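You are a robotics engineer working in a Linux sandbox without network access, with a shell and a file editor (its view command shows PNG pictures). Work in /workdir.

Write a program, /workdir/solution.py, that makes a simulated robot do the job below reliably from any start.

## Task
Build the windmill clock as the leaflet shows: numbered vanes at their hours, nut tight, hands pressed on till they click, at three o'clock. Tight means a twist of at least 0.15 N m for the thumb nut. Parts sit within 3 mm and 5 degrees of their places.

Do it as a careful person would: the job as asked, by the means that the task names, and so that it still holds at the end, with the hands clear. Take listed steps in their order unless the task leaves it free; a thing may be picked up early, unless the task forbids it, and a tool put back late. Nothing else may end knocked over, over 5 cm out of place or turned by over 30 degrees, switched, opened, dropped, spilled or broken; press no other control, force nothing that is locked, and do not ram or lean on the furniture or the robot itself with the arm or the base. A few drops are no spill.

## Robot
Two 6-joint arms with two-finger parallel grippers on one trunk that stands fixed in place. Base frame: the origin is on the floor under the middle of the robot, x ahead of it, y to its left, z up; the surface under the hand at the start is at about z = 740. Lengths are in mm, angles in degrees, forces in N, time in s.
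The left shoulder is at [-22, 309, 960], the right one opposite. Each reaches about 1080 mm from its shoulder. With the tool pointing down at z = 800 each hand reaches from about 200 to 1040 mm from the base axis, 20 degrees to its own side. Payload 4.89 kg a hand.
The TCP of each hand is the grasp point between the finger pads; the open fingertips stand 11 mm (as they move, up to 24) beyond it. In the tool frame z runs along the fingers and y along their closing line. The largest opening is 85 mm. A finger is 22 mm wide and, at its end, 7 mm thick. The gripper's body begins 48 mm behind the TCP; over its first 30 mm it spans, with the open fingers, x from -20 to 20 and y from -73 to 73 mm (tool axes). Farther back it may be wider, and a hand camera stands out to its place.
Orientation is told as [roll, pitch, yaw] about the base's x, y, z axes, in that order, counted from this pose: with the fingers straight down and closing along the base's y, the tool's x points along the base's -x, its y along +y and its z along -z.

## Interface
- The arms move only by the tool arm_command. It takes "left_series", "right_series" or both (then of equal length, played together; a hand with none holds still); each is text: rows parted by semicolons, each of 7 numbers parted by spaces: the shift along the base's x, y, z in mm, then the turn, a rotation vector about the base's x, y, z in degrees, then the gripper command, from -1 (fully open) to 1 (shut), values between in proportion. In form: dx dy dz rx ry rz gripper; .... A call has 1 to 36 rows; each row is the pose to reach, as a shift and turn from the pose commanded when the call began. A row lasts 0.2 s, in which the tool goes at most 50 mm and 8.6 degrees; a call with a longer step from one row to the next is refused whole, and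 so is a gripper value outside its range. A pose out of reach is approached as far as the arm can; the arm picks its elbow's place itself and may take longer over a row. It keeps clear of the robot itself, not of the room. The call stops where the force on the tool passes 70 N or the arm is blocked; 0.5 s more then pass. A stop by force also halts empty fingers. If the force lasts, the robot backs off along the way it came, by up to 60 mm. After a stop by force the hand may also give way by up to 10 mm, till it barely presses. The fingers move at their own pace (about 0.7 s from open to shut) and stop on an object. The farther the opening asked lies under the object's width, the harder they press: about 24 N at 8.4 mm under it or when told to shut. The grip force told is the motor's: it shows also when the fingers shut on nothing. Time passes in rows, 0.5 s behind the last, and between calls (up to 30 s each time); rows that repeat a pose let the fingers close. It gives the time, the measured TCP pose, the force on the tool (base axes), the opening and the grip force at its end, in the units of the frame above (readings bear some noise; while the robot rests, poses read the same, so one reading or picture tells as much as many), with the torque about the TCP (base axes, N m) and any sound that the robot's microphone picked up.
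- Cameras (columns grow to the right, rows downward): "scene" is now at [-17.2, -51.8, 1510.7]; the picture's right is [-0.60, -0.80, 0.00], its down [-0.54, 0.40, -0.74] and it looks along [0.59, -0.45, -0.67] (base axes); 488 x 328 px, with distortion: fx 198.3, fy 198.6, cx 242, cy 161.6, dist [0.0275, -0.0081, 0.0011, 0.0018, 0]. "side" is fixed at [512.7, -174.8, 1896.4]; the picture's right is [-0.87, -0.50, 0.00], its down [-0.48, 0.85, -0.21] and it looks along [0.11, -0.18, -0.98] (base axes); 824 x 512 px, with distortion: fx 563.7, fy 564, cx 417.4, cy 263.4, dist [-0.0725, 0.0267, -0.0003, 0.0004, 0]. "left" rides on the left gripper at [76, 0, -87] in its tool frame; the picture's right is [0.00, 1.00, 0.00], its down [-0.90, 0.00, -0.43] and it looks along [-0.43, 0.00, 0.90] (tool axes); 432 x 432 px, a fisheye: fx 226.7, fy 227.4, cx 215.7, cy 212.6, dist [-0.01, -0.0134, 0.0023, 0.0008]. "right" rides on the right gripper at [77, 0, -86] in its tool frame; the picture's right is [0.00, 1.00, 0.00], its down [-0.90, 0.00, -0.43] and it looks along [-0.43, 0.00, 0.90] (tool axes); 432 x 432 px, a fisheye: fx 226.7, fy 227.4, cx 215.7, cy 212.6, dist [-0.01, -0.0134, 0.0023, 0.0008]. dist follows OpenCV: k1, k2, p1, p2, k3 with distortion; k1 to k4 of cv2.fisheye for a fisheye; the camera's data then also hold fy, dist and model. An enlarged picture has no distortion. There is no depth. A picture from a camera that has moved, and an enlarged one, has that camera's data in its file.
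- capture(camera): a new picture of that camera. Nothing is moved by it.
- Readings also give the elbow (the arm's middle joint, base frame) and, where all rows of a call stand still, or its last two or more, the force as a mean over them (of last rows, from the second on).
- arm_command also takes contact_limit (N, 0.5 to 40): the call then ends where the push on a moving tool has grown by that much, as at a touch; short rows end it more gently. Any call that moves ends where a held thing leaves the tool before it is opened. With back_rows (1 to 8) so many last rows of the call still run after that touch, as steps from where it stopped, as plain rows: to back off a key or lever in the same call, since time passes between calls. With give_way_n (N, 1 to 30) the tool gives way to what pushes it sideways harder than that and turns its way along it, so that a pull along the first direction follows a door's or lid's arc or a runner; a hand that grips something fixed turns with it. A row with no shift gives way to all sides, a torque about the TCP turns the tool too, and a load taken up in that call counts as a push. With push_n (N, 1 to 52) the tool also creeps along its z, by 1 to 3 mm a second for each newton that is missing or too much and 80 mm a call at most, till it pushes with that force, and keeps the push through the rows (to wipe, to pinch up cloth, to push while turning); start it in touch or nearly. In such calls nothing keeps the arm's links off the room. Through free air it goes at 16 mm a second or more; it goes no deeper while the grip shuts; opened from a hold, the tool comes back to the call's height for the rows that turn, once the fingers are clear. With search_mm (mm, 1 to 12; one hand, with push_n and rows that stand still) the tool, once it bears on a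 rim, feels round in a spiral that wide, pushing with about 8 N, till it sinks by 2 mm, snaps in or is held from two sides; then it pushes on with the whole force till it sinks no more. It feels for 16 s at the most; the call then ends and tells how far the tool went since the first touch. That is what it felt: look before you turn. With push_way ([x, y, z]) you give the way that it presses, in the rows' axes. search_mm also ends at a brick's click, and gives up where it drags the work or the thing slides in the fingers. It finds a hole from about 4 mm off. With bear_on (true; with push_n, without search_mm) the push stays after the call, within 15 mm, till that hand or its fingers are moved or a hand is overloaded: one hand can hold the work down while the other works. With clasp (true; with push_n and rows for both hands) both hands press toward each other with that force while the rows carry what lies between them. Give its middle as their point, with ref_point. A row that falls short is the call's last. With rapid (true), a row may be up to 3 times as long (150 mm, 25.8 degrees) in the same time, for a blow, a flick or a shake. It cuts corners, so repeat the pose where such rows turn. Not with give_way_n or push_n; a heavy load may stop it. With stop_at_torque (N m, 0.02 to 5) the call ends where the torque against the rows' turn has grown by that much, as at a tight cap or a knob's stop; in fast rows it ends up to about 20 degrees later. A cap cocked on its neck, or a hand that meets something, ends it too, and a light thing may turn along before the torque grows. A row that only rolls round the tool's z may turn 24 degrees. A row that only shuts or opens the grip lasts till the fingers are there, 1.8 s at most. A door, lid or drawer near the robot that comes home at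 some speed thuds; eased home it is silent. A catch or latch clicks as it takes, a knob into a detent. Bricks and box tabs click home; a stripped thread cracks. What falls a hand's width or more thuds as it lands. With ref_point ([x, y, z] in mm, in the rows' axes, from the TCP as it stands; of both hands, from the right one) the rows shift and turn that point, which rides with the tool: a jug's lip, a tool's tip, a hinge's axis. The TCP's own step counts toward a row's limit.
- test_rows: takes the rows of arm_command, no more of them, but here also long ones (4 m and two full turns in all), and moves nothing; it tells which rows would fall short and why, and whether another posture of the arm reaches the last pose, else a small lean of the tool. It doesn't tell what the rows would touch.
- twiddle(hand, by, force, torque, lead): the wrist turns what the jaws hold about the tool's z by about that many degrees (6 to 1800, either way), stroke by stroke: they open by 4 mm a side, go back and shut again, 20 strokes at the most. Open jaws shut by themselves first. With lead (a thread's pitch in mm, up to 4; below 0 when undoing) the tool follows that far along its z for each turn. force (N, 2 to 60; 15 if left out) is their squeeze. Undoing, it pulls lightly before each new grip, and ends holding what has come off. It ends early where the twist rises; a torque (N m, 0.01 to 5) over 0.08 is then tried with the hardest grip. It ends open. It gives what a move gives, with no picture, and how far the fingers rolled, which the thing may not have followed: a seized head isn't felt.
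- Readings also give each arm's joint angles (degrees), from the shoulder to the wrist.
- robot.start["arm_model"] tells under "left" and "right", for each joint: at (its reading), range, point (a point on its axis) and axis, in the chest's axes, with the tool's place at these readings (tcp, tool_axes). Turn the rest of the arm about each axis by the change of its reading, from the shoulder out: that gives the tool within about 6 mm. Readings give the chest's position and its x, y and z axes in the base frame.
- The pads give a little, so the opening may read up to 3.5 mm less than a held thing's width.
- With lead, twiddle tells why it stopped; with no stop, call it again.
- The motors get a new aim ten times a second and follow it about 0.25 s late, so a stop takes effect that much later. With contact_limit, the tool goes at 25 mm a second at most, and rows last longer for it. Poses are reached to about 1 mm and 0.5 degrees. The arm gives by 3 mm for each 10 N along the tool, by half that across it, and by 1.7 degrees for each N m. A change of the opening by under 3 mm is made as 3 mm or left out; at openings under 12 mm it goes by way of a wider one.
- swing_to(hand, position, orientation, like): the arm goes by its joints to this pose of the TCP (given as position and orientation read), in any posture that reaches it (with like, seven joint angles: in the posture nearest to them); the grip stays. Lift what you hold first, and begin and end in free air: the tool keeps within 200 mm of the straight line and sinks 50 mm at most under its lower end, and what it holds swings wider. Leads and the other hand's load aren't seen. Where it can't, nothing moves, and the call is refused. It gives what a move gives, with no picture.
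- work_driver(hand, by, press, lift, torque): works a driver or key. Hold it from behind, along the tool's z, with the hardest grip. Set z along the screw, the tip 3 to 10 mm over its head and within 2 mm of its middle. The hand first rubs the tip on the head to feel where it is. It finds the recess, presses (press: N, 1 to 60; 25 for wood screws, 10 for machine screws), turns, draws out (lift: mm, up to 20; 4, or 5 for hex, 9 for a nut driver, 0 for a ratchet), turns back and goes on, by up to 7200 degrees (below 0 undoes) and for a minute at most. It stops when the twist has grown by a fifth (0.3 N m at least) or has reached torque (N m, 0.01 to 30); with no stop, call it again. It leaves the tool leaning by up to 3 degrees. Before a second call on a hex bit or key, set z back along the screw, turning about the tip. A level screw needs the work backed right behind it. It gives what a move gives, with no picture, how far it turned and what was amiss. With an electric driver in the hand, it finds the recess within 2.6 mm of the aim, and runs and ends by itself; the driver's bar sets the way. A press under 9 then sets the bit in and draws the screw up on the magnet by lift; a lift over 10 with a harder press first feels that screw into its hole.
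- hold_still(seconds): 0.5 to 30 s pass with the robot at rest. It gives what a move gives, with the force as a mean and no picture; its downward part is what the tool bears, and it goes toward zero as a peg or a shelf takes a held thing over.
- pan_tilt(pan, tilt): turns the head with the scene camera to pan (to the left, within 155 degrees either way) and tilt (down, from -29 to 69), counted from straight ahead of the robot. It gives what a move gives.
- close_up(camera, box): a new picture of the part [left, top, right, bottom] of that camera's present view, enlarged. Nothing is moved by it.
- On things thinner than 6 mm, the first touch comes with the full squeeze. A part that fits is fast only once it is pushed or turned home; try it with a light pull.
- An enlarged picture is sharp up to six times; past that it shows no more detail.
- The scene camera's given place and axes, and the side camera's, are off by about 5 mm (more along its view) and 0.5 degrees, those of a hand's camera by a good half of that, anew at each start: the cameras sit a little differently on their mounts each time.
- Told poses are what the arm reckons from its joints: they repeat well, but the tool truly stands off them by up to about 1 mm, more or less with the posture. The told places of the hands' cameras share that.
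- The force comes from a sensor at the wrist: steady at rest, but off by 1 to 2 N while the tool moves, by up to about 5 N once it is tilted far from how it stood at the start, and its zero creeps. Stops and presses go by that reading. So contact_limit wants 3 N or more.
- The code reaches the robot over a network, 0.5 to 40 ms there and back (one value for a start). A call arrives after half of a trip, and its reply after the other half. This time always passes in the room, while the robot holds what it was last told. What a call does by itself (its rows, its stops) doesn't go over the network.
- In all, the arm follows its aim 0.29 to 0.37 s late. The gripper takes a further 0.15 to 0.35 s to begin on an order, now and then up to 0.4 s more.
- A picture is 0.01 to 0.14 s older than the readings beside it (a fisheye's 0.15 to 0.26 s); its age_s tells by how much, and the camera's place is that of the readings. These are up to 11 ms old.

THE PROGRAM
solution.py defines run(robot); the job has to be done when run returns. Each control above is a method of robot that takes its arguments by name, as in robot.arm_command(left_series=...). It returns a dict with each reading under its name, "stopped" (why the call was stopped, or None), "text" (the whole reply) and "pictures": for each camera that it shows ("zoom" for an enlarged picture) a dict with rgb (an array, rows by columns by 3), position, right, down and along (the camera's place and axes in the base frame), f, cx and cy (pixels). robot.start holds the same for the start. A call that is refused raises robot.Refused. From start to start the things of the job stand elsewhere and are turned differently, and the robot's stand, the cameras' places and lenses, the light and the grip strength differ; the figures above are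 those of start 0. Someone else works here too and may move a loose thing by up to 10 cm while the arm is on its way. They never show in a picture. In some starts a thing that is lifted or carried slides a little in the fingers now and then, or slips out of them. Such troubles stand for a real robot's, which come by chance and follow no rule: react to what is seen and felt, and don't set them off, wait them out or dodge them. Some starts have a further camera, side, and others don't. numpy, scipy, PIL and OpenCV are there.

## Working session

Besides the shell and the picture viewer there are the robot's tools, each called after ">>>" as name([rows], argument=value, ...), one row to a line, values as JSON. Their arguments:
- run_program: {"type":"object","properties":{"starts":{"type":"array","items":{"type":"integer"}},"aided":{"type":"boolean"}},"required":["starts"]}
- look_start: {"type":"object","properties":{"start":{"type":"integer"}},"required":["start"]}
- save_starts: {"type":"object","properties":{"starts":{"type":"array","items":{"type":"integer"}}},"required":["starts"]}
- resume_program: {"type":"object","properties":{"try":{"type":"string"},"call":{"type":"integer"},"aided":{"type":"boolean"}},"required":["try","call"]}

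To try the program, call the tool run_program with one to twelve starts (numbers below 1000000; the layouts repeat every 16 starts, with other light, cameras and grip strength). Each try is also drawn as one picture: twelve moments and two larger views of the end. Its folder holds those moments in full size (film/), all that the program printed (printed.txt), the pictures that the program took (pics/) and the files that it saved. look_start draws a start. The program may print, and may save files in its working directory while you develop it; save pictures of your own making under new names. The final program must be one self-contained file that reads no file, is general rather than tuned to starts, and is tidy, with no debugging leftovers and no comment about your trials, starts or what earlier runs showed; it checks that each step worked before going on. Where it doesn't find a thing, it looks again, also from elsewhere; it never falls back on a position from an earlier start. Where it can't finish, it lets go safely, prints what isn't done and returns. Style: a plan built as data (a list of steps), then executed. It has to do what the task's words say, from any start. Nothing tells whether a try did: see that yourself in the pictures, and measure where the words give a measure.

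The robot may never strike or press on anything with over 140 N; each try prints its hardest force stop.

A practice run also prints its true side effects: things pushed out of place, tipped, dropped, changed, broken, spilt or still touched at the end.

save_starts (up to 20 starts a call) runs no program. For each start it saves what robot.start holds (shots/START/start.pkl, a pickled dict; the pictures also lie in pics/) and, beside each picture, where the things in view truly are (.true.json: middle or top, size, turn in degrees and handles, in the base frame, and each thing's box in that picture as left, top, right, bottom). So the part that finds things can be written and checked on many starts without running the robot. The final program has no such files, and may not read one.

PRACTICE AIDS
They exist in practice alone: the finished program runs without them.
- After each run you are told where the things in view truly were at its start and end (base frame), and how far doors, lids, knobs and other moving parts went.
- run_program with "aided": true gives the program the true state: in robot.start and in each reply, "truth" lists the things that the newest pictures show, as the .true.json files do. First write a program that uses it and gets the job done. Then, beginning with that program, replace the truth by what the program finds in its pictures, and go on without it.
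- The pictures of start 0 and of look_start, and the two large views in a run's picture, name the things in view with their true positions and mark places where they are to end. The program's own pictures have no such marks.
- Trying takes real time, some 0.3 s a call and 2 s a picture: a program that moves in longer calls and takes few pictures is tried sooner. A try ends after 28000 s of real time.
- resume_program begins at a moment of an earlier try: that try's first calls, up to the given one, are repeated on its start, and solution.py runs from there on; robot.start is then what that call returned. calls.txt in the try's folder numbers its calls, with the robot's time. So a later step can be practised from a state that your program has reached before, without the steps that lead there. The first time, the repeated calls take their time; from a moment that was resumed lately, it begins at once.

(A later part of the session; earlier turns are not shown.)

View /workdir/tmp/m0.png

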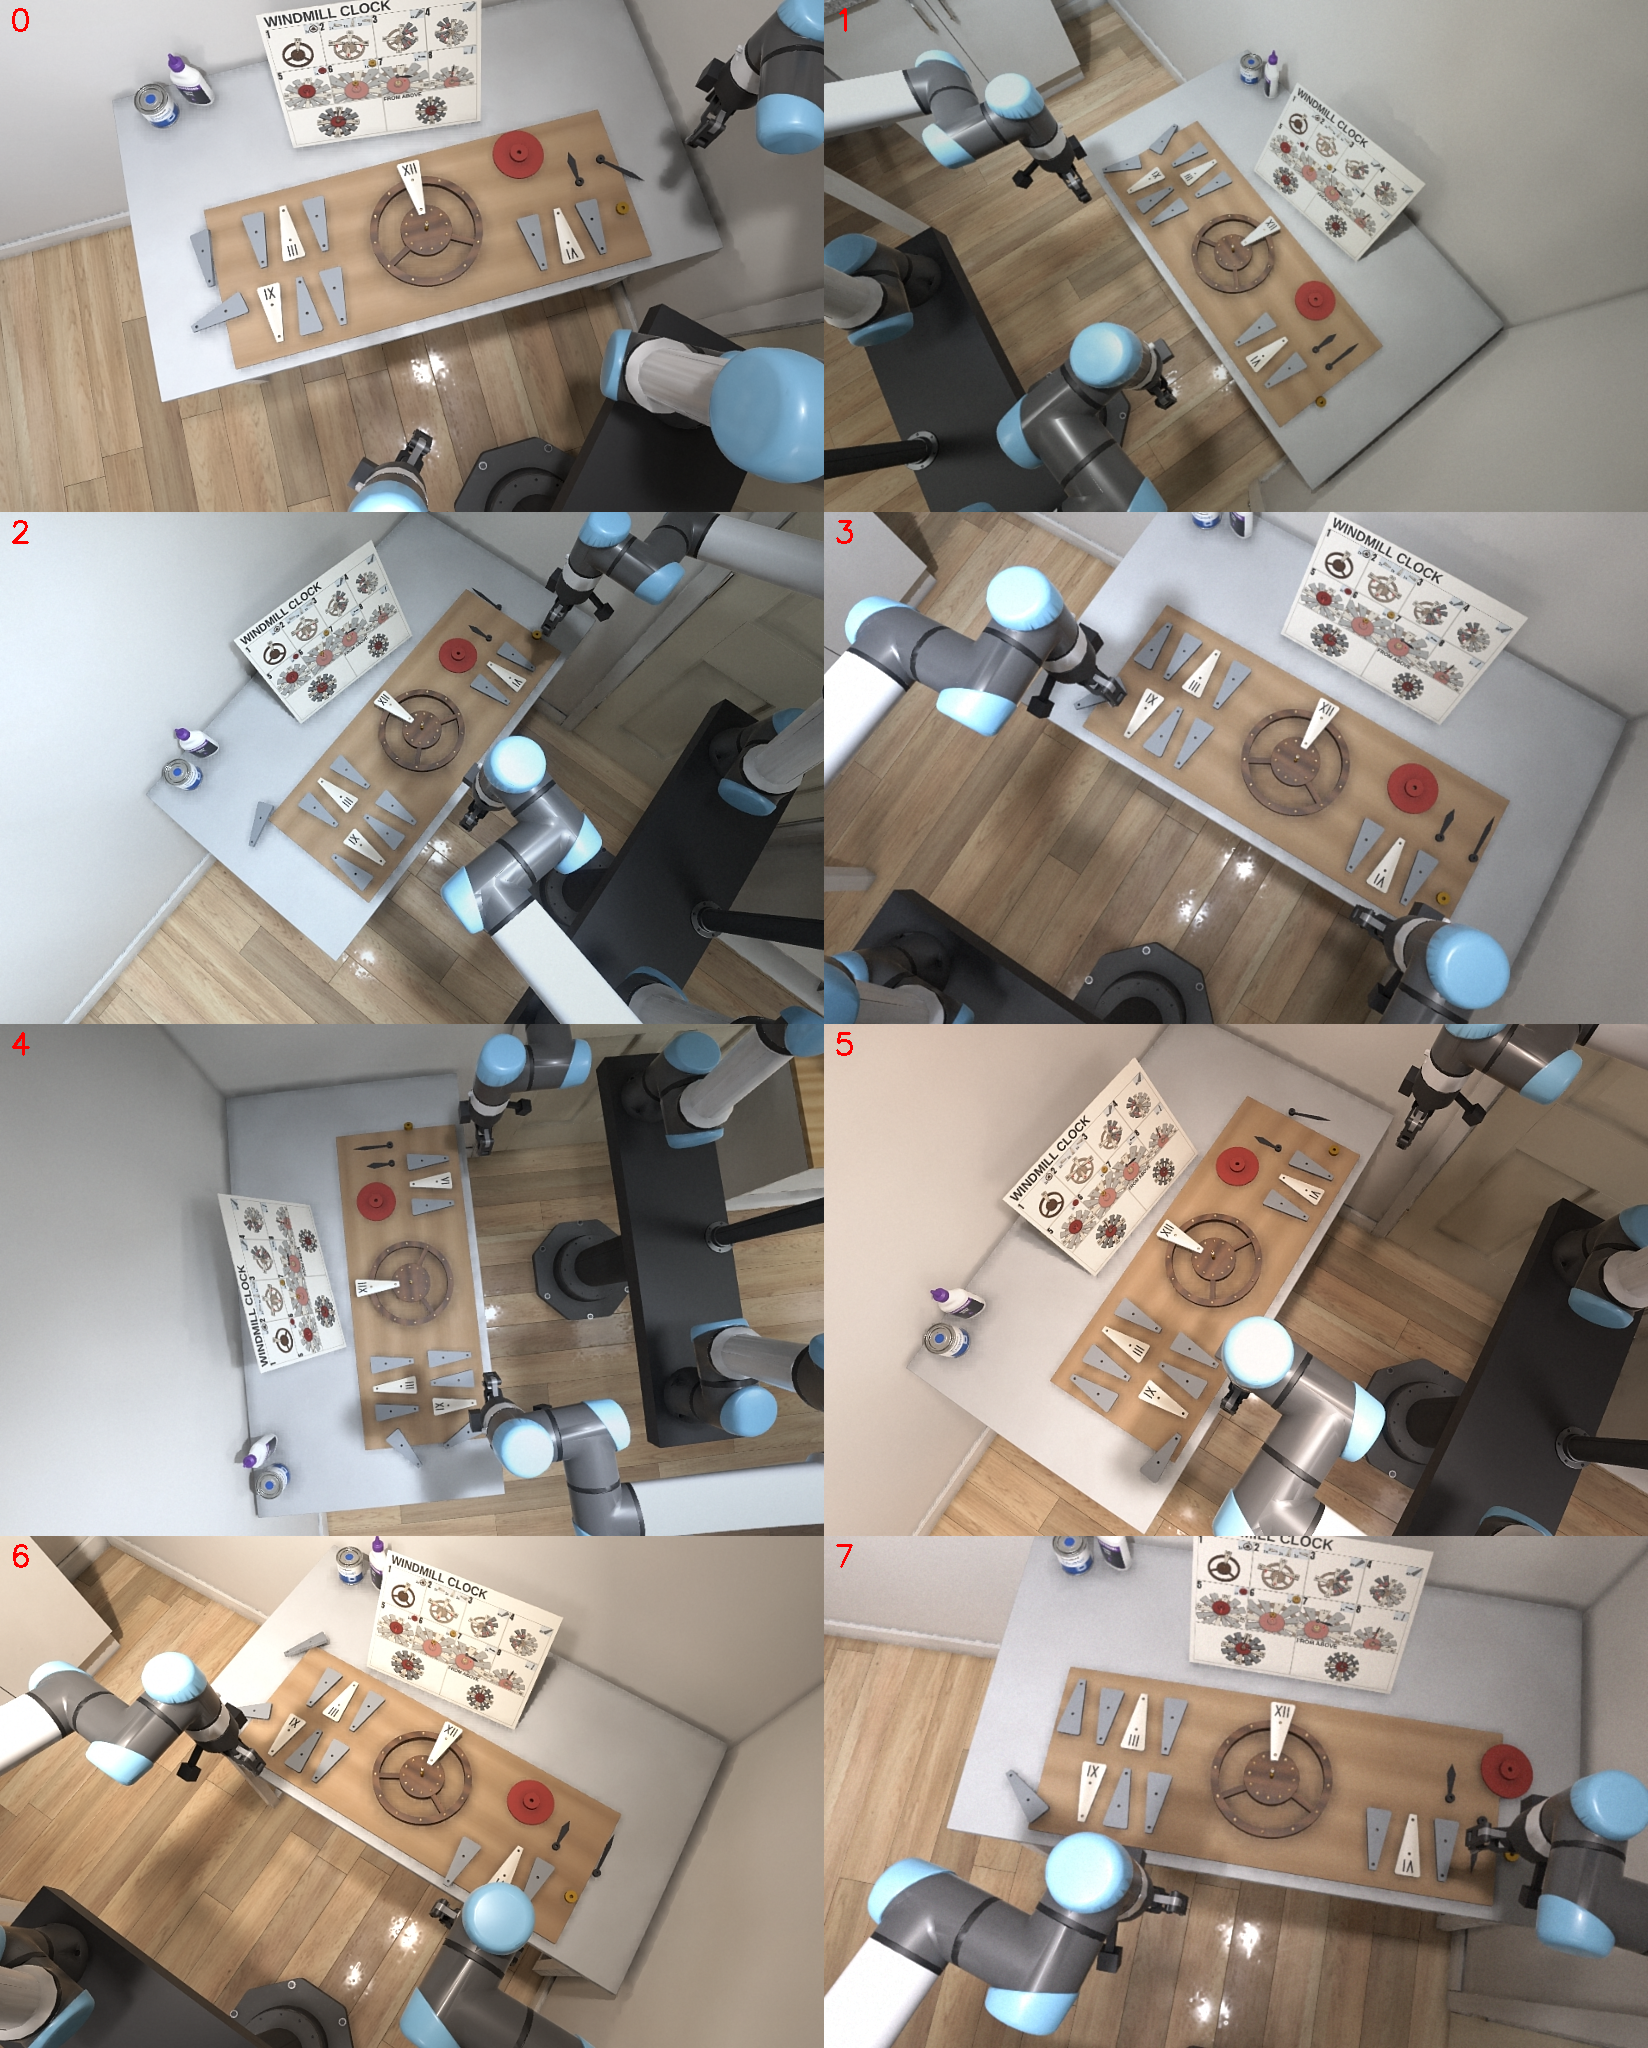

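View /workdir/tmp/m1.png

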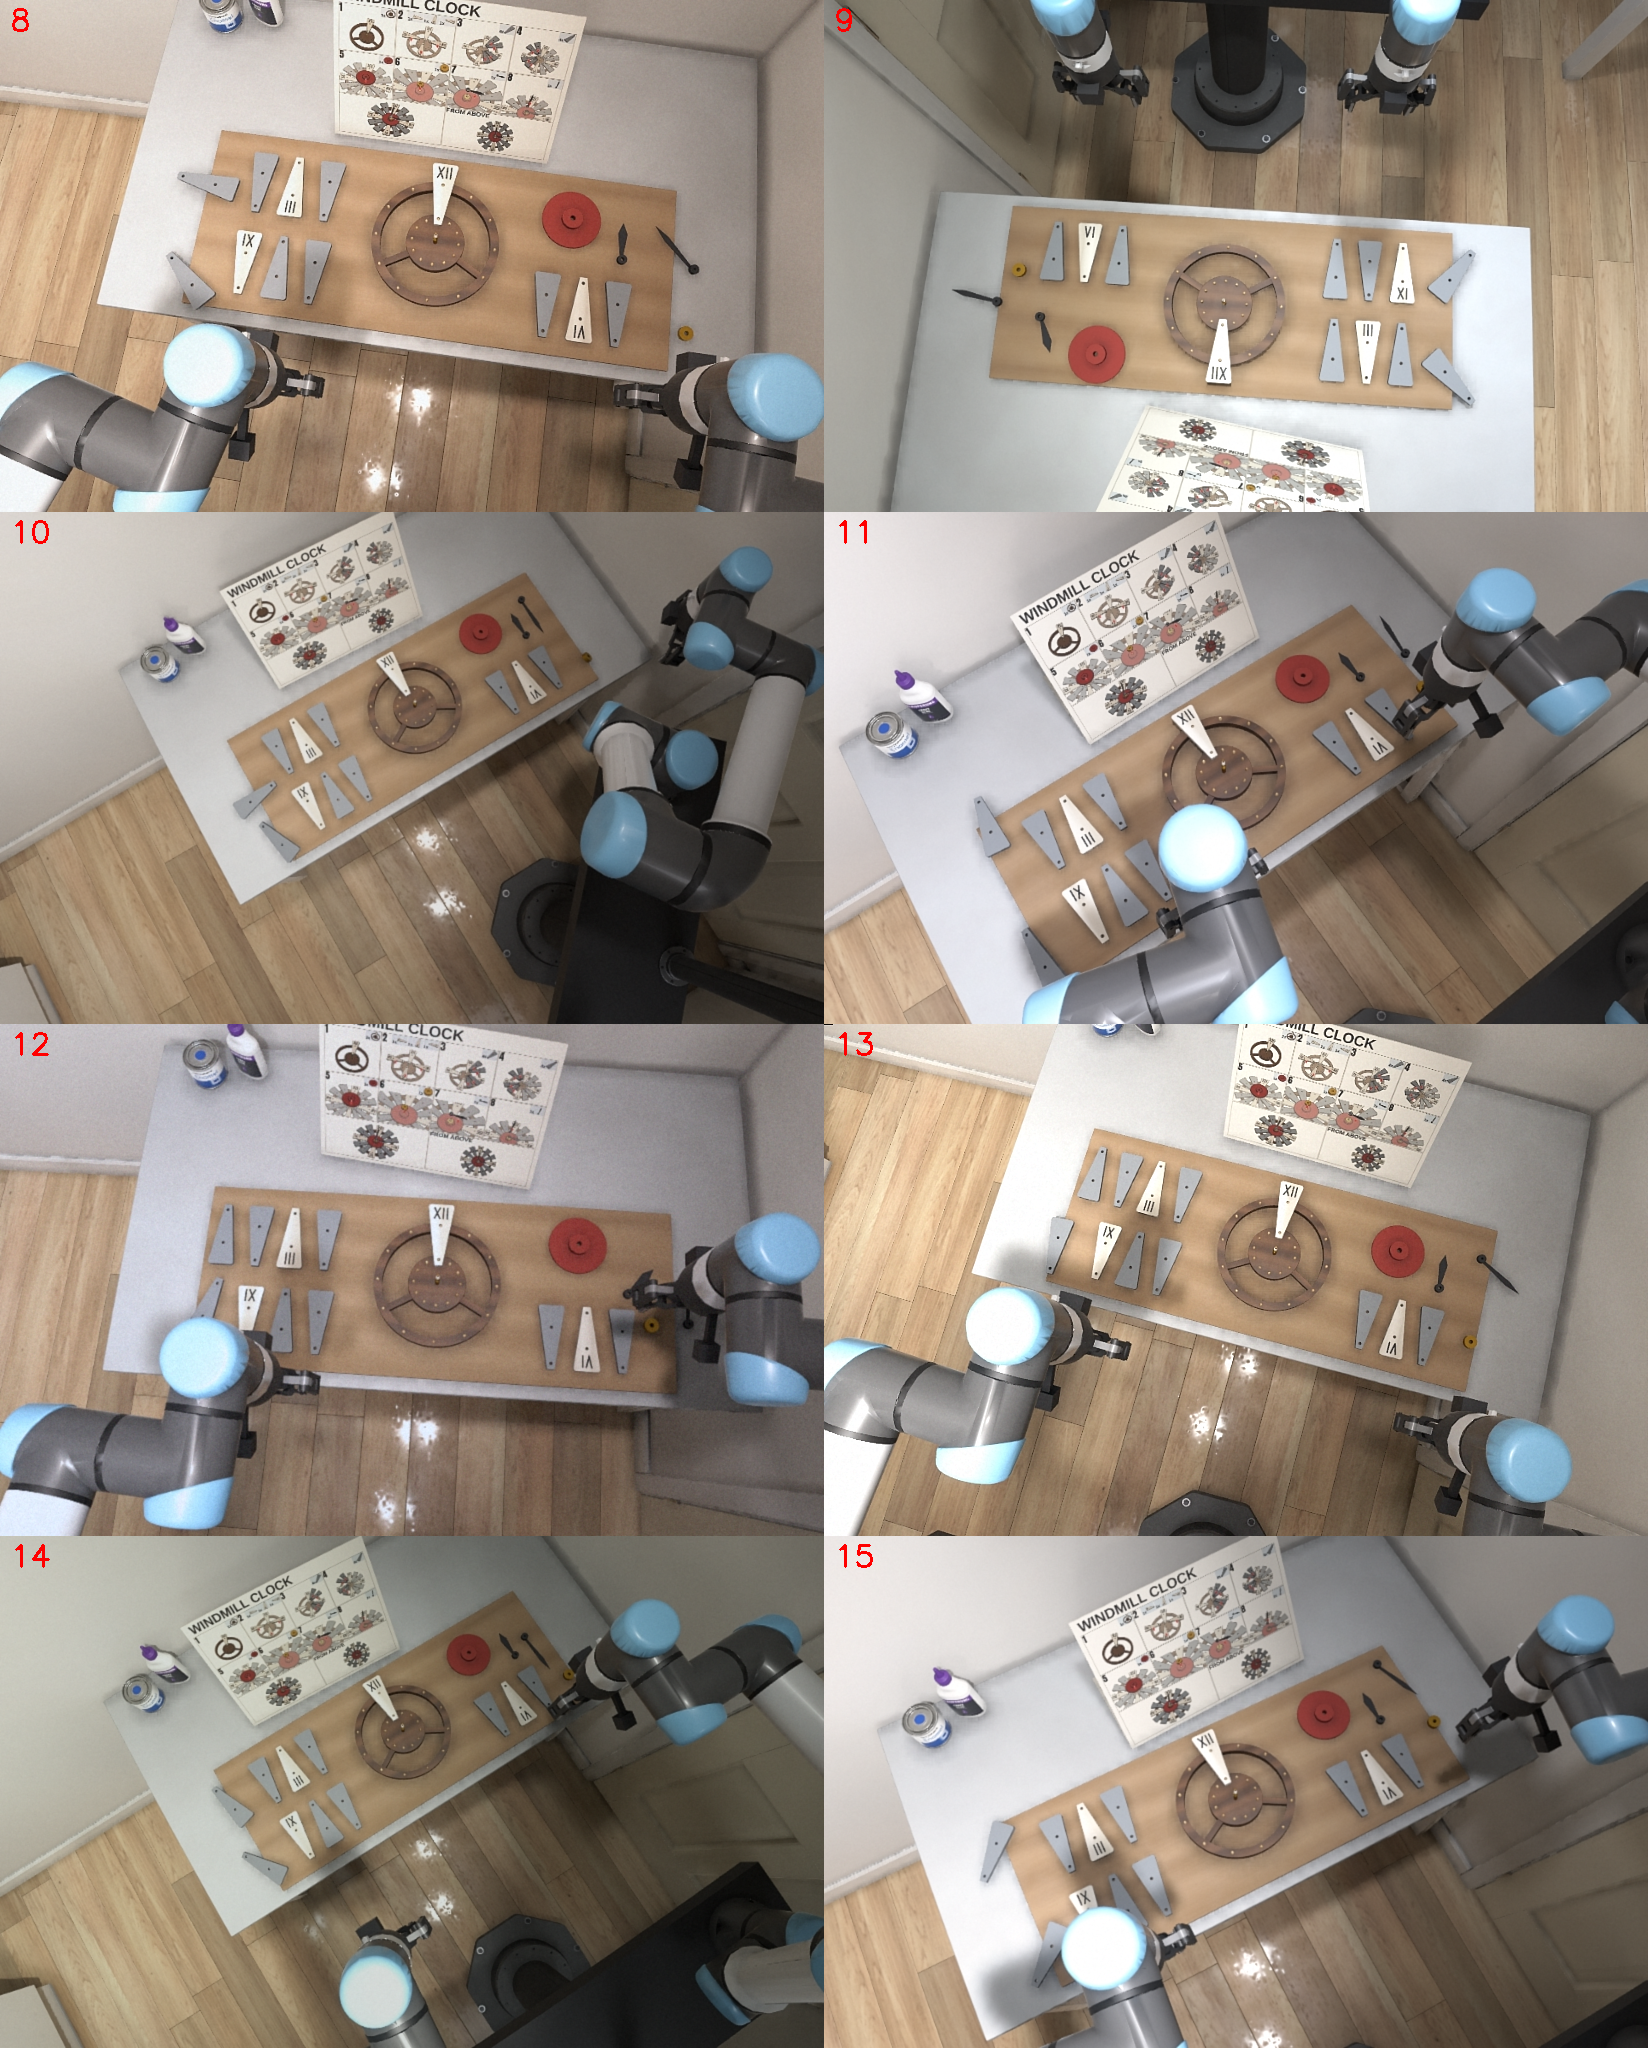

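```bash
cd /workdir; python3 -c "
import json
for i in range(16):
    t=json.load(open(f'shots/{i}/pics/000_side.true.json'))
    print('--',i, [k for k in t if k not in ('things','time_s')])
    s=''
    for x in t['things']:
        n=x['name'].replace('plain vane','p').replace('number ','').replace(' vane','').replace(' hand','').replace('hub ','').replace('thumb ','')
        s+='%s(%d,%d,%d;%d%s) '%(n,*x['centre'],x['yaw'],(' T%d'%x['tilt'] if x['tilt'] else ''))
    print(s)
"
cat > solution.py <<'EOF'
import numpy as np
def run(robot):
    print(robot.start.keys())
    print(robot.start.get('truth'))
    r = robot.close_up(camera='side', box=[330,0,590,165])
    print(r['text'], {k:{a:(b.shape if a=='rgb' else b) for a,b in v.items()} for k,v in r['pictures'].items()})
    r = robot.close_up(camera='side', box=[335,15,465,95])
    r = robot.close_up(camera='side', box=[455,15,585,105])
    r = robot.close_up(camera='side', box=[335,60,465,150])
    r = robot.close_up(camera='side', box=[440,70,570,160])
    r = robot.close_up(camera='side', box=[365,160,505,310])
    r = robot.close_up(camera='side', box=[530,180,710,350])
    r = robot.capture(camera='scene')
    print(r['text'])
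EOF
```

```text
-- 0 []
p(439,-551,753;-135) p(743,-247,753;-135) three(902,-314,754;45) p(345,-645,753;-135) p(789,-201,753;45) six(392,-598,754;45) p(934,-92,753;149) p(856,-360,753;-135) nine(836,-154,754;-135) p(949,-267,753;-135) p(1027,-177,749;-135 T18) cover(562,-712,757;20) nut(311,-713,754;162) hour(440,-744,754;-45) minute(351,-794,754;93) 
-- 1 []
p(750,-230,753;-90) p(750,200,753;-90) three(910,266,754;90) p(750,-362,753;-90) p(750,266,753;90) six(750,-296,754;90) p(721,425,753;-110) p(910,200,753;-90) nine(750,332,754;-90) p(910,332,753;-90) p(888,433,753;113) cover(939,-259,757;12) nut(783,-476,750;-110 T23) hour(888,-365,754;0) minute(905,-420,754;-90) 
-- 2 []
p(700,-180,753;-90) p(700,250,753;-90) three(860,316,754;90) p(700,-312,753;-90) p(700,316,753;90) six(700,-246,754;90) p(700,448,753;90) p(860,250,753;-90) nine(700,382,754;-90) p(860,382,753;-90) p(970,510,748;-159 T14) cover(844,-214,757;-179) nut(699,-411,754;28) hour(838,-315,754;0) minute(894,-428,745;-95) clock frame(802,35,787;-90) 
-- 3 []
p(750,-230,753;-90) p(750,200,753;-90) three(910,266,754;90) p(750,-362,753;-90) p(750,266,753;90) six(750,-296,754;90) p(738,439,753;-123) p(910,200,753;-90) nine(750,332,754;-90) p(910,332,753;-90) p(910,398,753;90) cover(920,-265,757;-90) nut(745,-430,754;-90) hour(888,-365,754;0) minute(904,-449,754;-91) 
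-- 4 []
p(700,-180,753;-90) p(700,250,753;-90) three(860,316,754;90) p(700,-312,753;-90) p(700,316,753;90) six(700,-246,754;90) p(687,469,753;116) p(860,250,753;-90) nine(700,382,754;-90) p(860,382,753;-90) p(847,493,753;-144) cover(860,-208,757;0) nut(746,-422,751;-56 T29) hour(838,-315,754;0) minute(855,-370,754;-90) clock frame(802,35,787;-90) 
-- 5 []
p(750,-180,753;-90) p(750,250,753;-90) three(910,316,754;90) p(750,-312,753;-90) p(750,316,753;90) six(750,-246,754;90) p(689,483,754;-6 T9) p(910,250,753;-90) nine(750,382,754;-90) p(910,382,753;-90) p(910,448,753;90) cover(920,-215,757;-90) nut(726,-386,754;-176) hour(888,-315,754;0) minute(834,-452,745;108) 
-- 6 []
p(704,-195,753;-91) p(750,200,753;-90) three(910,266,754;90) p(750,-362,753;-90) p(750,266,753;90) six(750,-296,754;90) p(757,455,751;-151 T7) p(910,200,753;-90) nine(750,332,754;-90) p(910,332,753;-90) p(995,450,751;-123 T24) cover(920,-265,757;-90) nut(769,-446,754;103) hour(888,-365,754;0) minute(901,-473,745;-88) clock frame(852,-15,787;-90) 
-- 7 []
p(750,-230,753;-90) p(750,200,753;-90) three(910,266,754;90) p(750,-362,753;-90) p(750,266,753;90) six(750,-296,754;90) p(727,458,751;139 T7) p(910,200,753;-90) nine(750,332,754;-90) p(910,332,753;-90) p(922,400,753;89) cover(931,-476,755;41 T8) nut(765,-495,745;-94) hour(888,-365,754;0) minute(771,-425,754;83) clock frame(852,-15,787;-90) 
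-- 8 []
p(750,-230,753;-90) p(750,200,753;-90) three(910,266,754;90) p(750,-362,753;-90) p(750,266,753;90) six(750,-296,754;90) p(706,432,753;138) p(910,200,753;-90) nine(750,332,754;-90) p(910,332,753;-90) p(895,436,753;173) cover(920,-265,757;-90) nut(734,-495,745;-132) hour(888,-365,754;0) minute(890,-468,754;-41 T10) 
-- 9 []
p(750,-180,753;-90) p(750,250,753;-90) three(910,316,754;90) p(750,-312,753;-90) p(750,316,753;90) six(750,-246,754;90) p(745,487,753;-128) p(910,250,753;-90) nine(750,382,754;-90) p(910,382,753;-90) p(952,480,753;135) cover(949,-206,757;-2) nut(794,-380,754;117) hour(914,-314,754;22) minute(851,-465,750;170 T5) clock frame(852,35,787;-90) 
-- 10 []
p(439,-551,753;-135) p(743,-247,753;-135) three(902,-314,754;45) p(345,-645,753;-135) p(789,-201,753;45) six(392,-598,754;45) p(895,-58,752;64 T17) p(856,-360,753;-135) nine(836,-154,754;-135) p(949,-267,753;-135) p(974,-144,753;-40 T8) cover(534,-696,757;-135) nut(251,-702,752;-14 T39) hour(440,-744,754;-45) minute(415,-781,754;45) 
-- 11 []
p(700,-230,753;-90) p(700,200,753;-90) three(860,266,754;90) p(700,-362,753;-90) p(700,266,753;90) six(700,-296,754;90) p(680,442,752;91 T18) p(860,200,753;-90) nine(700,332,754;-90) p(860,332,753;-90) p(952,410,753;84) cover(870,-265,757;-90) nut(714,-457,754;116) hour(838,-365,754;0) minute(849,-492,745;-99) clock frame(802,-15,787;-90) 
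-- 12 []
p(700,-180,753;-90) p(700,250,753;-90) three(860,316,754;90) p(700,-312,753;-90) p(700,316,753;90) six(700,-246,754;90) p(714,461,753;74) p(860,250,753;-90) nine(700,382,754;-90) p(860,382,753;-90) p(860,448,753;90) cover(881,-230,757;-88) nut(733,-367,754;114) hour(814,-348,754;-44) minute(792,-446,745;-95) clock frame(802,35,787;-90) 
-- 13 []
p(800,-180,753;-90) p(800,250,753;-90) three(960,316,754;90) p(800,-312,753;-90) p(800,316,753;90) six(800,-246,754;90) p(786,482,753;-87) p(960,250,753;-90) nine(800,382,754;-90) p(960,382,753;-90) p(960,448,753;90) cover(959,-215,757;-89) nut(812,-401,754;47) hour(938,-315,754;0) minute(965,-434,754;151) 
-- 14 []
p(800,-230,753;-90) p(800,200,753;-90) three(960,266,754;90) p(800,-362,753;-90) p(800,266,753;90) six(800,-296,754;90) p(788,443,752;122 T12) p(960,200,753;-90) nine(800,332,754;-90) p(960,332,753;-90) p(959,438,753;105) cover(970,-265,757;-90) nut(789,-451,754;-30) hour(938,-365,754;0) minute(884,-417,754;94) clock frame(902,-15,787;-90) 
-- 15 []
p(750,-230,753;-90) p(750,200,753;-90) three(910,266,754;90) p(750,-362,753;-90) p(750,266,753;90) six(750,-296,754;90) p(724,434,753;-137) p(910,200,753;-90) nine(750,332,754;-90) p(910,332,753;-90) p(957,457,751;-133 T8) cover(920,-265,757;-90) nut(800,-463,754;1) hour(888,-365,754;0) minute(925,-446,754;113) 
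```

>>> run_program(starts=[8], aided=true)

```text
start 8: the program ran to its end; ended at 0 s after 8 calls; force stops 0; side effects: none; picture: runs/003_start8/film.png
truly, at the start (base frame, mm): plain vane middle [750.0, -230.0, 753.0], turned -90.0 degrees; plain vane middle [750.0, 200.0, 753.0], turned -90.0 degrees; number three vane middle [910.0, 266.0, 754.0], turned 90.0 degrees; plain vane middle [750.0, -362.0, 753.0], turned -90.0 degrees; plain vane middle [750.0, 266.0, 753.0], turned 90.0 degrees; number six vane middle [750.0, -296.0, 754.0], turned 90.0 degrees; plain vane middle [706.0, 432.0, 753.0], turned 138.0 degrees; plain vane middle [910.0, 200.0, 753.0], turned -90.0 degrees; number nine vane middle [750.0, 332.0, 754.0], turned -90.0 degrees; plain vane middle [910.0, 332.0, 753.0], turned -90.0 degrees; plain vane middle [895.0, 436.0, 753.0], turned 173.0 degrees; hub cover middle [920.0, -265.0, 757.0], turned -90.0 degrees; thumb nut middle [734.0, -495.0, 745.0], turned -132.0 degrees; hour hand middle [888.0, -365.0, 754.0], turned 0.0 degrees; minute hand middle [890.0, -468.0, 754.0], turned -41.0 degrees
truly, at the end (base frame, mm): plain vane middle [750.0, -230.0, 753.0], turned -90.0 degrees; plain vane middle [750.0, 200.0, 753.0], turned -90.0 degrees; number three vane middle [910.0, 266.0, 754.0], turned 90.0 degrees; plain vane middle [750.0, -362.0, 753.0], turned -90.0 degrees; plain vane middle [750.0, 266.0, 753.0], turned 90.0 degrees; number six vane middle [750.0, -296.0, 754.0], turned 90.0 degrees; plain vane middle [706.0, 432.0, 753.0], turned 138.0 degrees; plain vane middle [910.0, 200.0, 753.0], turned -90.0 degrees; number nine vane middle [750.0, 332.0, 754.0], turned -90.0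 degrees; plain vane middle [910.0, 332.0, 753.0], turned -90.0 degrees; plain vane middle [895.0, 436.0, 753.0], turned 173.0 degrees; hub cover middle [920.0, -265.0, 757.0], turned -90.0 degrees; thumb nut middle [734.0, -495.0, 745.0], turned -132.0 degrees; hour hand middle [888.0, -365.0, 754.0], turned 0.0 degrees; minute hand middle [890.0, -468.0, 754.0], turned -41.0 degrees
 'head pan, tilt', 'truth', 'pictures', 'arm_model'])
[{'name': 'plain vane', 'centre': [750.0, -230.0, 753.0], 'size': [50.0, 120.0, 9.0], 'yaw': -90.0, 'tilt': 0, 'foot_top_z': [749.0, 758.0]}, {'name': 'plain vane', 'centre': [750.0, 200.0, 753.0], 'size': [50.0, 120.0, 9.0], 'yaw': -90.0, 'tilt': 0, 'foot_top_z': [749.0, 758.0]}, {'name': 'number three vane', 'centre': [910.0, 266.0, 754.0], 'size': [50.0, 120.0, 10.0], 'yaw': 90.0, 'tilt': 0, 'foot_top_z': [749.0, 759.0]}, {'name': 'plain vane', 'centre': [750.0, -362.0, 753.0], 'size': [50.0, 120.0, 9.0], 'yaw': -90.0, 'tilt': 0, 'foot_top_z': [749.0, 758.0]}, {'name': 'plain vane', 'centre': [750.0, 266.0, 753.0], 'size': [50.0, 120.0, 9.0], 'yaw': 90.0, 'tilt': 0, 'foot_top_z': [749.0, 758.0]}, {'name': 'number six vane', 'centre': [750.0, -296.0, 754.0], 'size': [50.0, 120.0, 10.0], 'yaw': 90.0, 'tilt': 0, 'foot_top_z': [749.0, 759.0]}, {'name': 'plain vane', 'centre': [706.0, 432.0, 753.0], 'size': [50.0, 120.0, 9.0], 'yaw': 138.0, 'tilt': 0, 'foot_top_z': [749.0, 758.0]}, {'name': 'plain vane', 'centre': [910.0, 200.0, 753.0], 'size': [50.0, 120.0, 9.0], 'yaw': -90.0, 'tilt': 0, 'foot_top_z': [749.0, 758.0]}, {'name': 'number nine vane', 'centre': [750.0, 332.0, 754.0], 'size': [50.0, 120.0, 10.0], 'yaw': -90.0, 'tilt': 0, 'foot_top_z': [749.0, 759.0]}, {'name': 'plain vane', 'centre': [910.0, 332.0, 753.0], 'size': [50.0, 120.0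, 9.0], 'yaw': -90.0, 'tilt': 0, 'foot_top_z': [749.0, 758.0]}, {'name': 'plain vane', 'centre': [895.0, 436.0, 753.0], 'size': [50.0, 120.0, 9.0], 'yaw': 173.0, 'tilt': 0, 'foot_top_z': [749.0, 758.0]}, {'name': 'hub cover', 'centre': [920.0, -265.0, 757.0], 'size': [112.0, 107.0, 16.0], 'yaw': -90.0, 'tilt': 0, 'foot_top_z': [749.0, 765.0]}, {'name': 'thumb nut', 'centre': [734.0, -495.0, 745.0], 'size': [27.0, 27.0, 10.0], 'yaw': -132.0, 'tilt': 0, 'foot_top_z': [740.0, 750.0]}, {'name': 'hour hand', 'centre': [888.0, -365.0, 754.0], 'size': [83.0, 18.0, 10.0], 'yaw': 0.0, 'tilt': 0, 'foot_top_z': [749.0, 759.0]}, {'name': 'minute hand', 'centre': [890.0, -468.0, 754.0], 'size': [18.0, 117.0, 10.0], 'yaw': -41.0, 'tilt': 10, 'foot_top_z': [739.0, 768.0]}]
3.03 times; it has an f, cx and cy of its own {'zoom': {'position': array([ 509.5,  -24.6, 1917. ]), 'right': array([ 0.1475, -0.9891,  0.    ]), 'down': array([-0.962 , -0.1434, -0.2323]), 'along': array([ 0.2297,  0.0343, -0.9726]), 'f': 1960.2, 'cx': 280.8, 'cy': 809.0, 'age_s': 0.094, 'rgb': (511, 824, 3)}}
taken
```

```bash
cd /workdir; ls -R runs/003_start8; cat runs/003_start8/calls.txt
```

```text
runs/003_start8:
calls.txt
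film
film.png
pics
printed.txt
solution.py

runs/003_start8/film:
00_0s.png
01_0s.png
02_0s.png
03_0s.png
04_0s.png
05_0s.png
06_0s.png
07_0s.png
08_0s.png
09_0s.png
10_0s.png
11_0s.png

runs/003_start8/pics:
000_left.json
000_left.png
000_right.json
000_right.png
000_scene.json
000_scene.png
000_side.json
000_side.png
001_zoom.json
001_zoom.png
002_zoom.json
002_zoom.png
003_zoom.json
003_zoom.png
004_zoom.json
004_zoom.png
005_zoom.json
005_zoom.png
006_zoom.json
006_zoom.png
007_zoom.json
007_zoom.png
008_scene.json
008_scene.png
1 0.1 s close_up
2 0.1 s close_up
3 0.1 s close_up
4 0.1 s close_up
5 0.1 s close_up
6 0.1 s close_up
7 0.2 s close_up
8 0.2 s capture
```

View /workdir/runs/003_start8/pics/001_zoom.png

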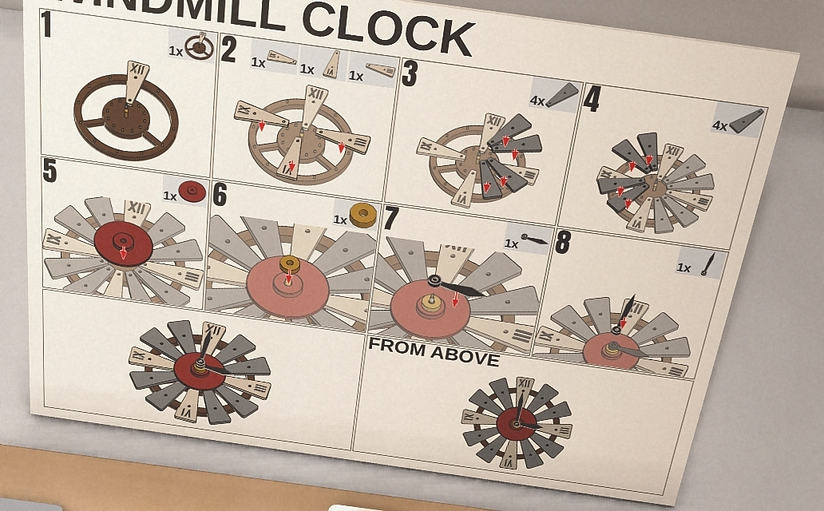

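View /workdir/runs/003_start8/pics/002_zoom.png

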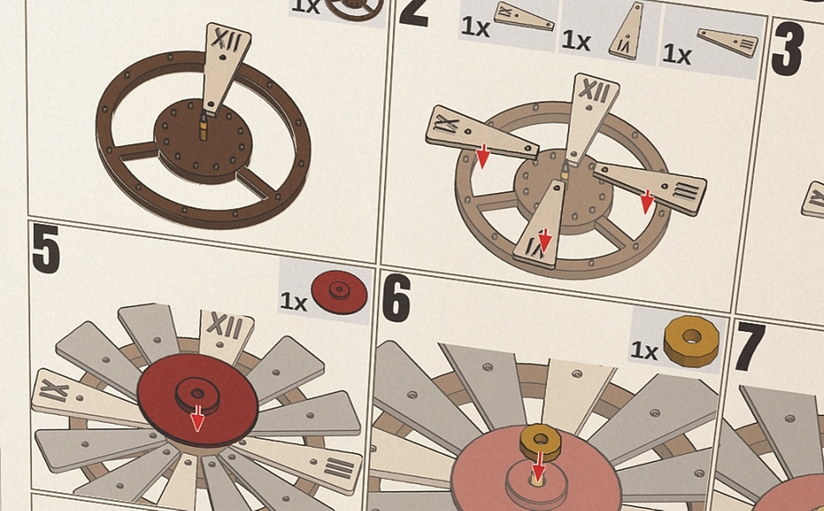

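View /workdir/runs/003_start8/pics/005_zoom.png

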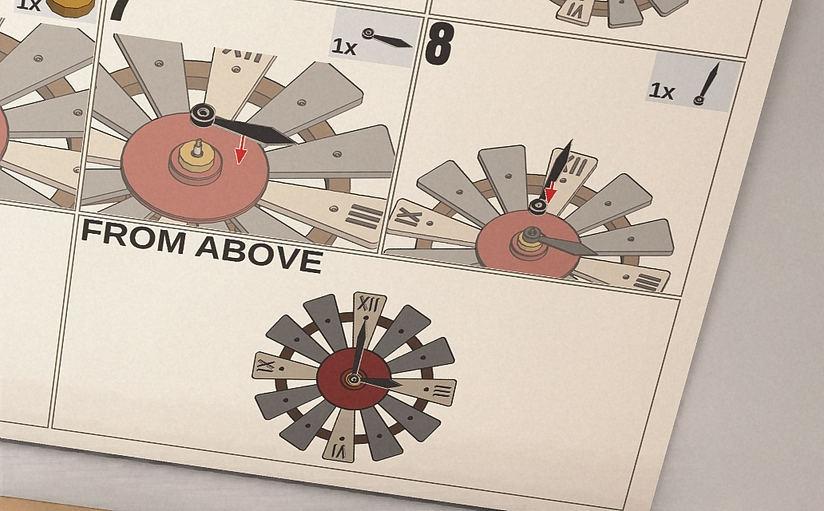

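View /workdir/runs/003_start8/pics/006_zoom.png

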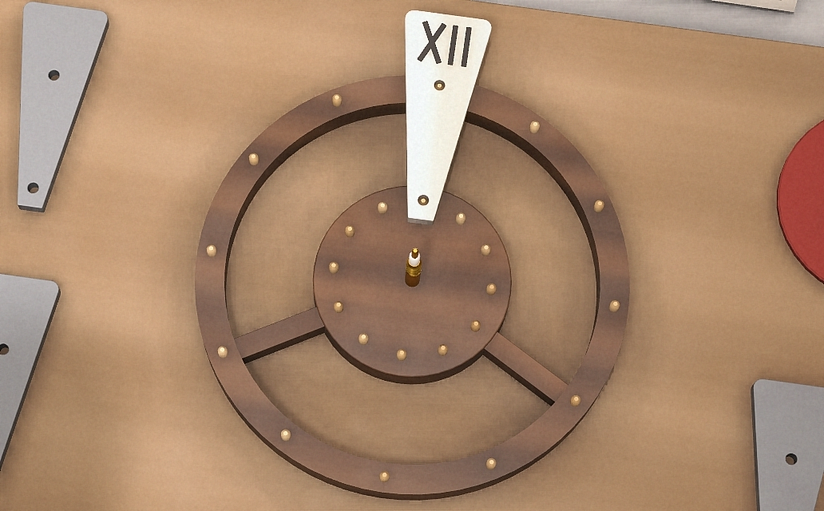

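View /workdir/runs/003_start8/pics/007_zoom.png

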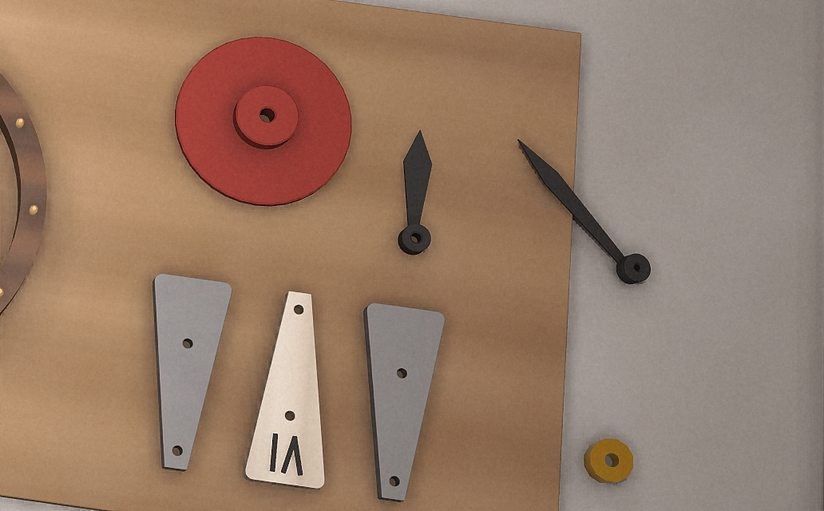

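View /workdir/runs/003_start8/film.png

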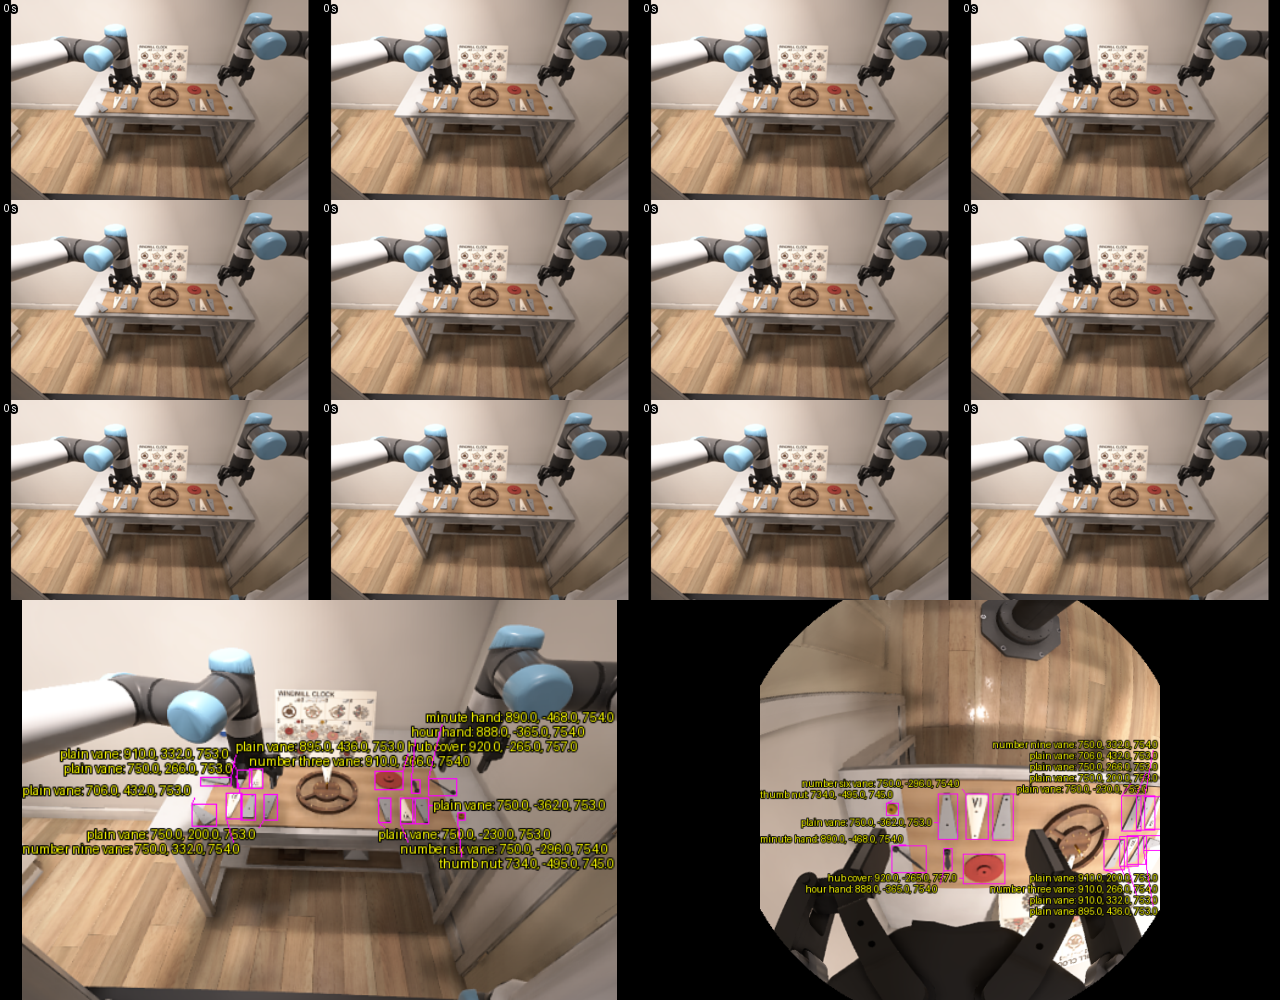

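```bash
cd /workdir; cat > solution.py <<'EOF'
import numpy as np, time, pickle
from scipy.spatial.transform import Rotation as Rot
R0=np.diag([-1.,1,-1])
def pose(r,h):
    return np.array(r[h+'_position'],float), Rot.from_euler('xyz',r[h+'_orientation'],degrees=True).as_matrix()@R0
def run(robot):
    st={'r':robot.start}
    log=[]
    def move(h,p,R,g=-1):
        p0,Rc=pose(st['r'],h)
        d=np.array(p)-p0; w=Rot.from_matrix(R@Rc.T).as_rotvec(degrees=True)
        n=int(max(np.linalg.norm(d)/45,np.linalg.norm(w)/8,1))+1
        rows=[list(d*k/n)+list(w*k/n)+[g] for k in range(1,n+1)]
        rows+= [rows[-1]]*2
        t=time.time()
        r=robot.arm_command(**{h+'_series':'; '.join(' '.join('%.3f'%v for v in row) for row in rows)})
        st['r']=r
        print('move',n,round(time.time()-t,2),r['stopped'],list(r['pictures']),np.round(pose(r,h)[0]-p,2),r[h+'_orientation'],r[h+'_joint angles'],r['t'])
        return r
    def RR(yaw,pitch=0): return Rot.from_euler('xyz',[0,pitch,yaw],degrees=True).as_matrix()@R0
    def zoom(h,box):
        t=time.time()
        r=robot.close_up(camera=h,box=box)
        z=r['pictures']['zoom']
        print('zoom',box,round(time.time()-t,2),r['text'],z['rgb'].shape,z['f'],z['cx'],z['cy'],z['along'],z.get('age_s'))
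    r=move('right',[800,-100,900],RR(0))
    print(r['text']); print(r.keys())
    t=time.time(); r=robot.capture(camera='right'); print(time.time()-t, r.keys())
    zoom('right',[108,108,324,324])
    zoom('right',[250,108,432,324])
    zoom('right',[0,0,432,432])
    zoom('right',[0,100,432,300])
    zoom('right',[300,200,336,236])
    r=move('right',[820,-15,870],RR(0))
    robot.capture(camera='right')
    zoom('right',[108,108,324,324])
    zoom('right',[180,216,252,288])
    for x in (860,870,880,890,900,920,950):
        print(x, robot.test_rows(right_series='%f 0 -70 0 0 0 -1'%(x-820))['text'])
    print(robot.test_rows(right_series='100 0 -70 0 0 0 -1'))
EOF
```

```text
(no output)
```

>>> run_program(starts=[8])

```text
start 8: the program ran to its end; ended at 5 s after 19 calls; force stops 0; side effects: none; picture: runs/004_start8/film.png
truly, at the start (base frame, mm): plain vane middle [750.0, -230.0, 753.0], turned -90.0 degrees; plain vane middle [750.0, 200.0, 753.0], turned -90.0 degrees; number three vane middle [910.0, 266.0, 754.0], turned 90.0 degrees; plain vane middle [750.0, -362.0, 753.0], turned -90.0 degrees; plain vane middle [750.0, 266.0, 753.0], turned 90.0 degrees; number six vane middle [750.0, -296.0, 754.0], turned 90.0 degrees; plain vane middle [706.0, 432.0, 753.0], turned 138.0 degrees; plain vane middle [910.0, 200.0, 753.0], turned -90.0 degrees; number nine vane middle [750.0, 332.0, 754.0], turned -90.0 degrees; plain vane middle [910.0, 332.0, 753.0], turned -90.0 degrees; plain vane middle [895.0, 436.0, 753.0], turned 173.0 degrees; hub cover middle [920.0, -265.0, 757.0], turned -90.0 degrees; thumb nut middle [734.0, -495.0, 745.0], turned -132.0 degrees; hour hand middle [888.0, -365.0, 754.0], turned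 0.0 degrees; minute hand middle [890.0, -468.0, 754.0], turned -41.0 degrees
truly, at the end (base frame, mm): plain vane middle [750.0, -230.0, 753.0], turned -90.0 degrees; plain vane middle [750.0, 200.0, 753.0], turned -90.0 degrees; number three vane middle [910.0, 266.0, 754.0], turned 90.0 degrees; plain vane middle [750.0, -362.0, 753.0], turned -90.0 degrees; plain vane middle [750.0, 266.0, 753.0], turned 90.0 degrees; number six vane middle [750.0, -296.0, 754.0], turned 90.0 degrees; plain vane middle [706.0, 432.0, 753.0], turned 138.0 degrees; plain vane middle [910.0, 200.0, 753.0], turned -90.0 degrees; number nine vane middle [750.0, 332.0, 754.0], turned -90.0 degrees; plain vane middle [910.0, 332.0, 753.0], turned -90.0 degrees; plain vane middle [895.0, 436.0, 753.0], turned 173.0 degrees; hub cover middle [920.0, -265.0, 757.0], turned -90.0 degrees; thumb nut middle [734.0, -495.0, 745.0], turned -132.0 degrees; hour hand middle [888.0, -365.0, 754.0], turned 0.0 degrees; minute hand middle [890.0, -468.0, 754.0], turned -41.0 degrees; clock frame middle [852.0, -15.0, 787.0], turned -90.0 degrees
ken', 'pictures'])
zoom [108, 108, 324, 324] 0.77 1.66 times; it has an f, cx and cy of its own (432, 432, 3) 376.5 215.0 207.7 [ 4.308e-01 -8.000e-04 -9.024e-01] 0.231
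zoom [250, 108, 432, 324] 0.83 1.10 times; it has an f, cx and cy of its own (432, 432, 3) 250.3 -22.7 206.5 [ 4.309e-01 -7.000e-04 -9.024e-01] 0.251
zoom [0, 0, 432, 432] 0.75 0.44 times; it has an f, cx and cy of its own (432, 432, 3) 100.7 215.8 215.8 [ 4.309e-01 -7.000e-04 -9.024e-01] 0.261
zoom [0, 100, 432, 300] 0.74 0.54 times; it has an f, cx and cy of its own (432, 432, 3) 123.1 215.0 231.6 [ 4.309e-01 -7.000e-04 -9.024e-01] 0.237
zoom [300, 200, 336, 236] 0.62 7.11 times; it has an f, cx and cy of its own (432, 432, 3) 1611.5 -576.4 173.1 [ 4.309e-01 -7.000e-04 -9.024e-01] 0.257
move 3 2.18 None [] [-0.6 -0.1 -0.5] [0.0, 0.0, 0.0] [19.1, 59.0, 0.0, 41.0, 99.9, 90.0, 19.1] 4.7
zoom [108, 108, 324, 324] 0.73 1.66 times; it has an f, cx and cy of its own (432, 432, 3) 376.5 215.0 207.7 [ 4.308e-01 -4.000e-04 -9.024e-01] 0.242
zoom [180, 216, 252, 288] 0.6 5.72 times; it has an f, cx and cy of its own (432, 432, 3) 1296.0 214.3 -19.5 [ 4.309e-01 -4.000e-04 -9.023e-01] 0.252
860 every row is in reach
870 every row is in reach
880 every row is in reach
890 every row is in reach
900 right hand would fall short: row 1 (row 1: joint 3 at its end (1 is at the shoulder); short by 13.0 mm and 0.0 degrees; no clear posture reaches the last pose from here; it does with the tool turned by [21.0, -21.0, 0.0] degrees about the base axes)
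920 right hand would fall short: row 1 (row 1: joint 3 at its end (1 is at the shoulder); short by 39.0 mm and 0.0 degrees; no clear posture reaches the last pose from here; it does with the tool turned by [21.0, -21.0, 0.0] degrees about the base axes)
950 right hand would fall short: row 1 (row 1: joint 3 at its end (1 is at the shoulder); short by 73.0 mm and 0.0 degrees; no clear posture reaches the last pose from here)
{'stopped': None, 'text': 'right hand would fall short: row 1 (row 1: joint 3 at its end (1 is at the shoulder); short by 39.0 mm and 0.0 degrees; no clear posture reaches the last pose from here; it does with the tool turned by [21.0, -21.0, 0.0] degrees about the base axes)', 'right hand would fall short': 'row 1 (row 1: joint 3 at its end (1 is at the shoulder); short by 39.0 mm and 0.0 degrees; no clear posture reaches the last pose from here; it does with the tool turned by [21.0, -21.0, 0.0] degrees about the base axes)', 'pictures': {}}
```

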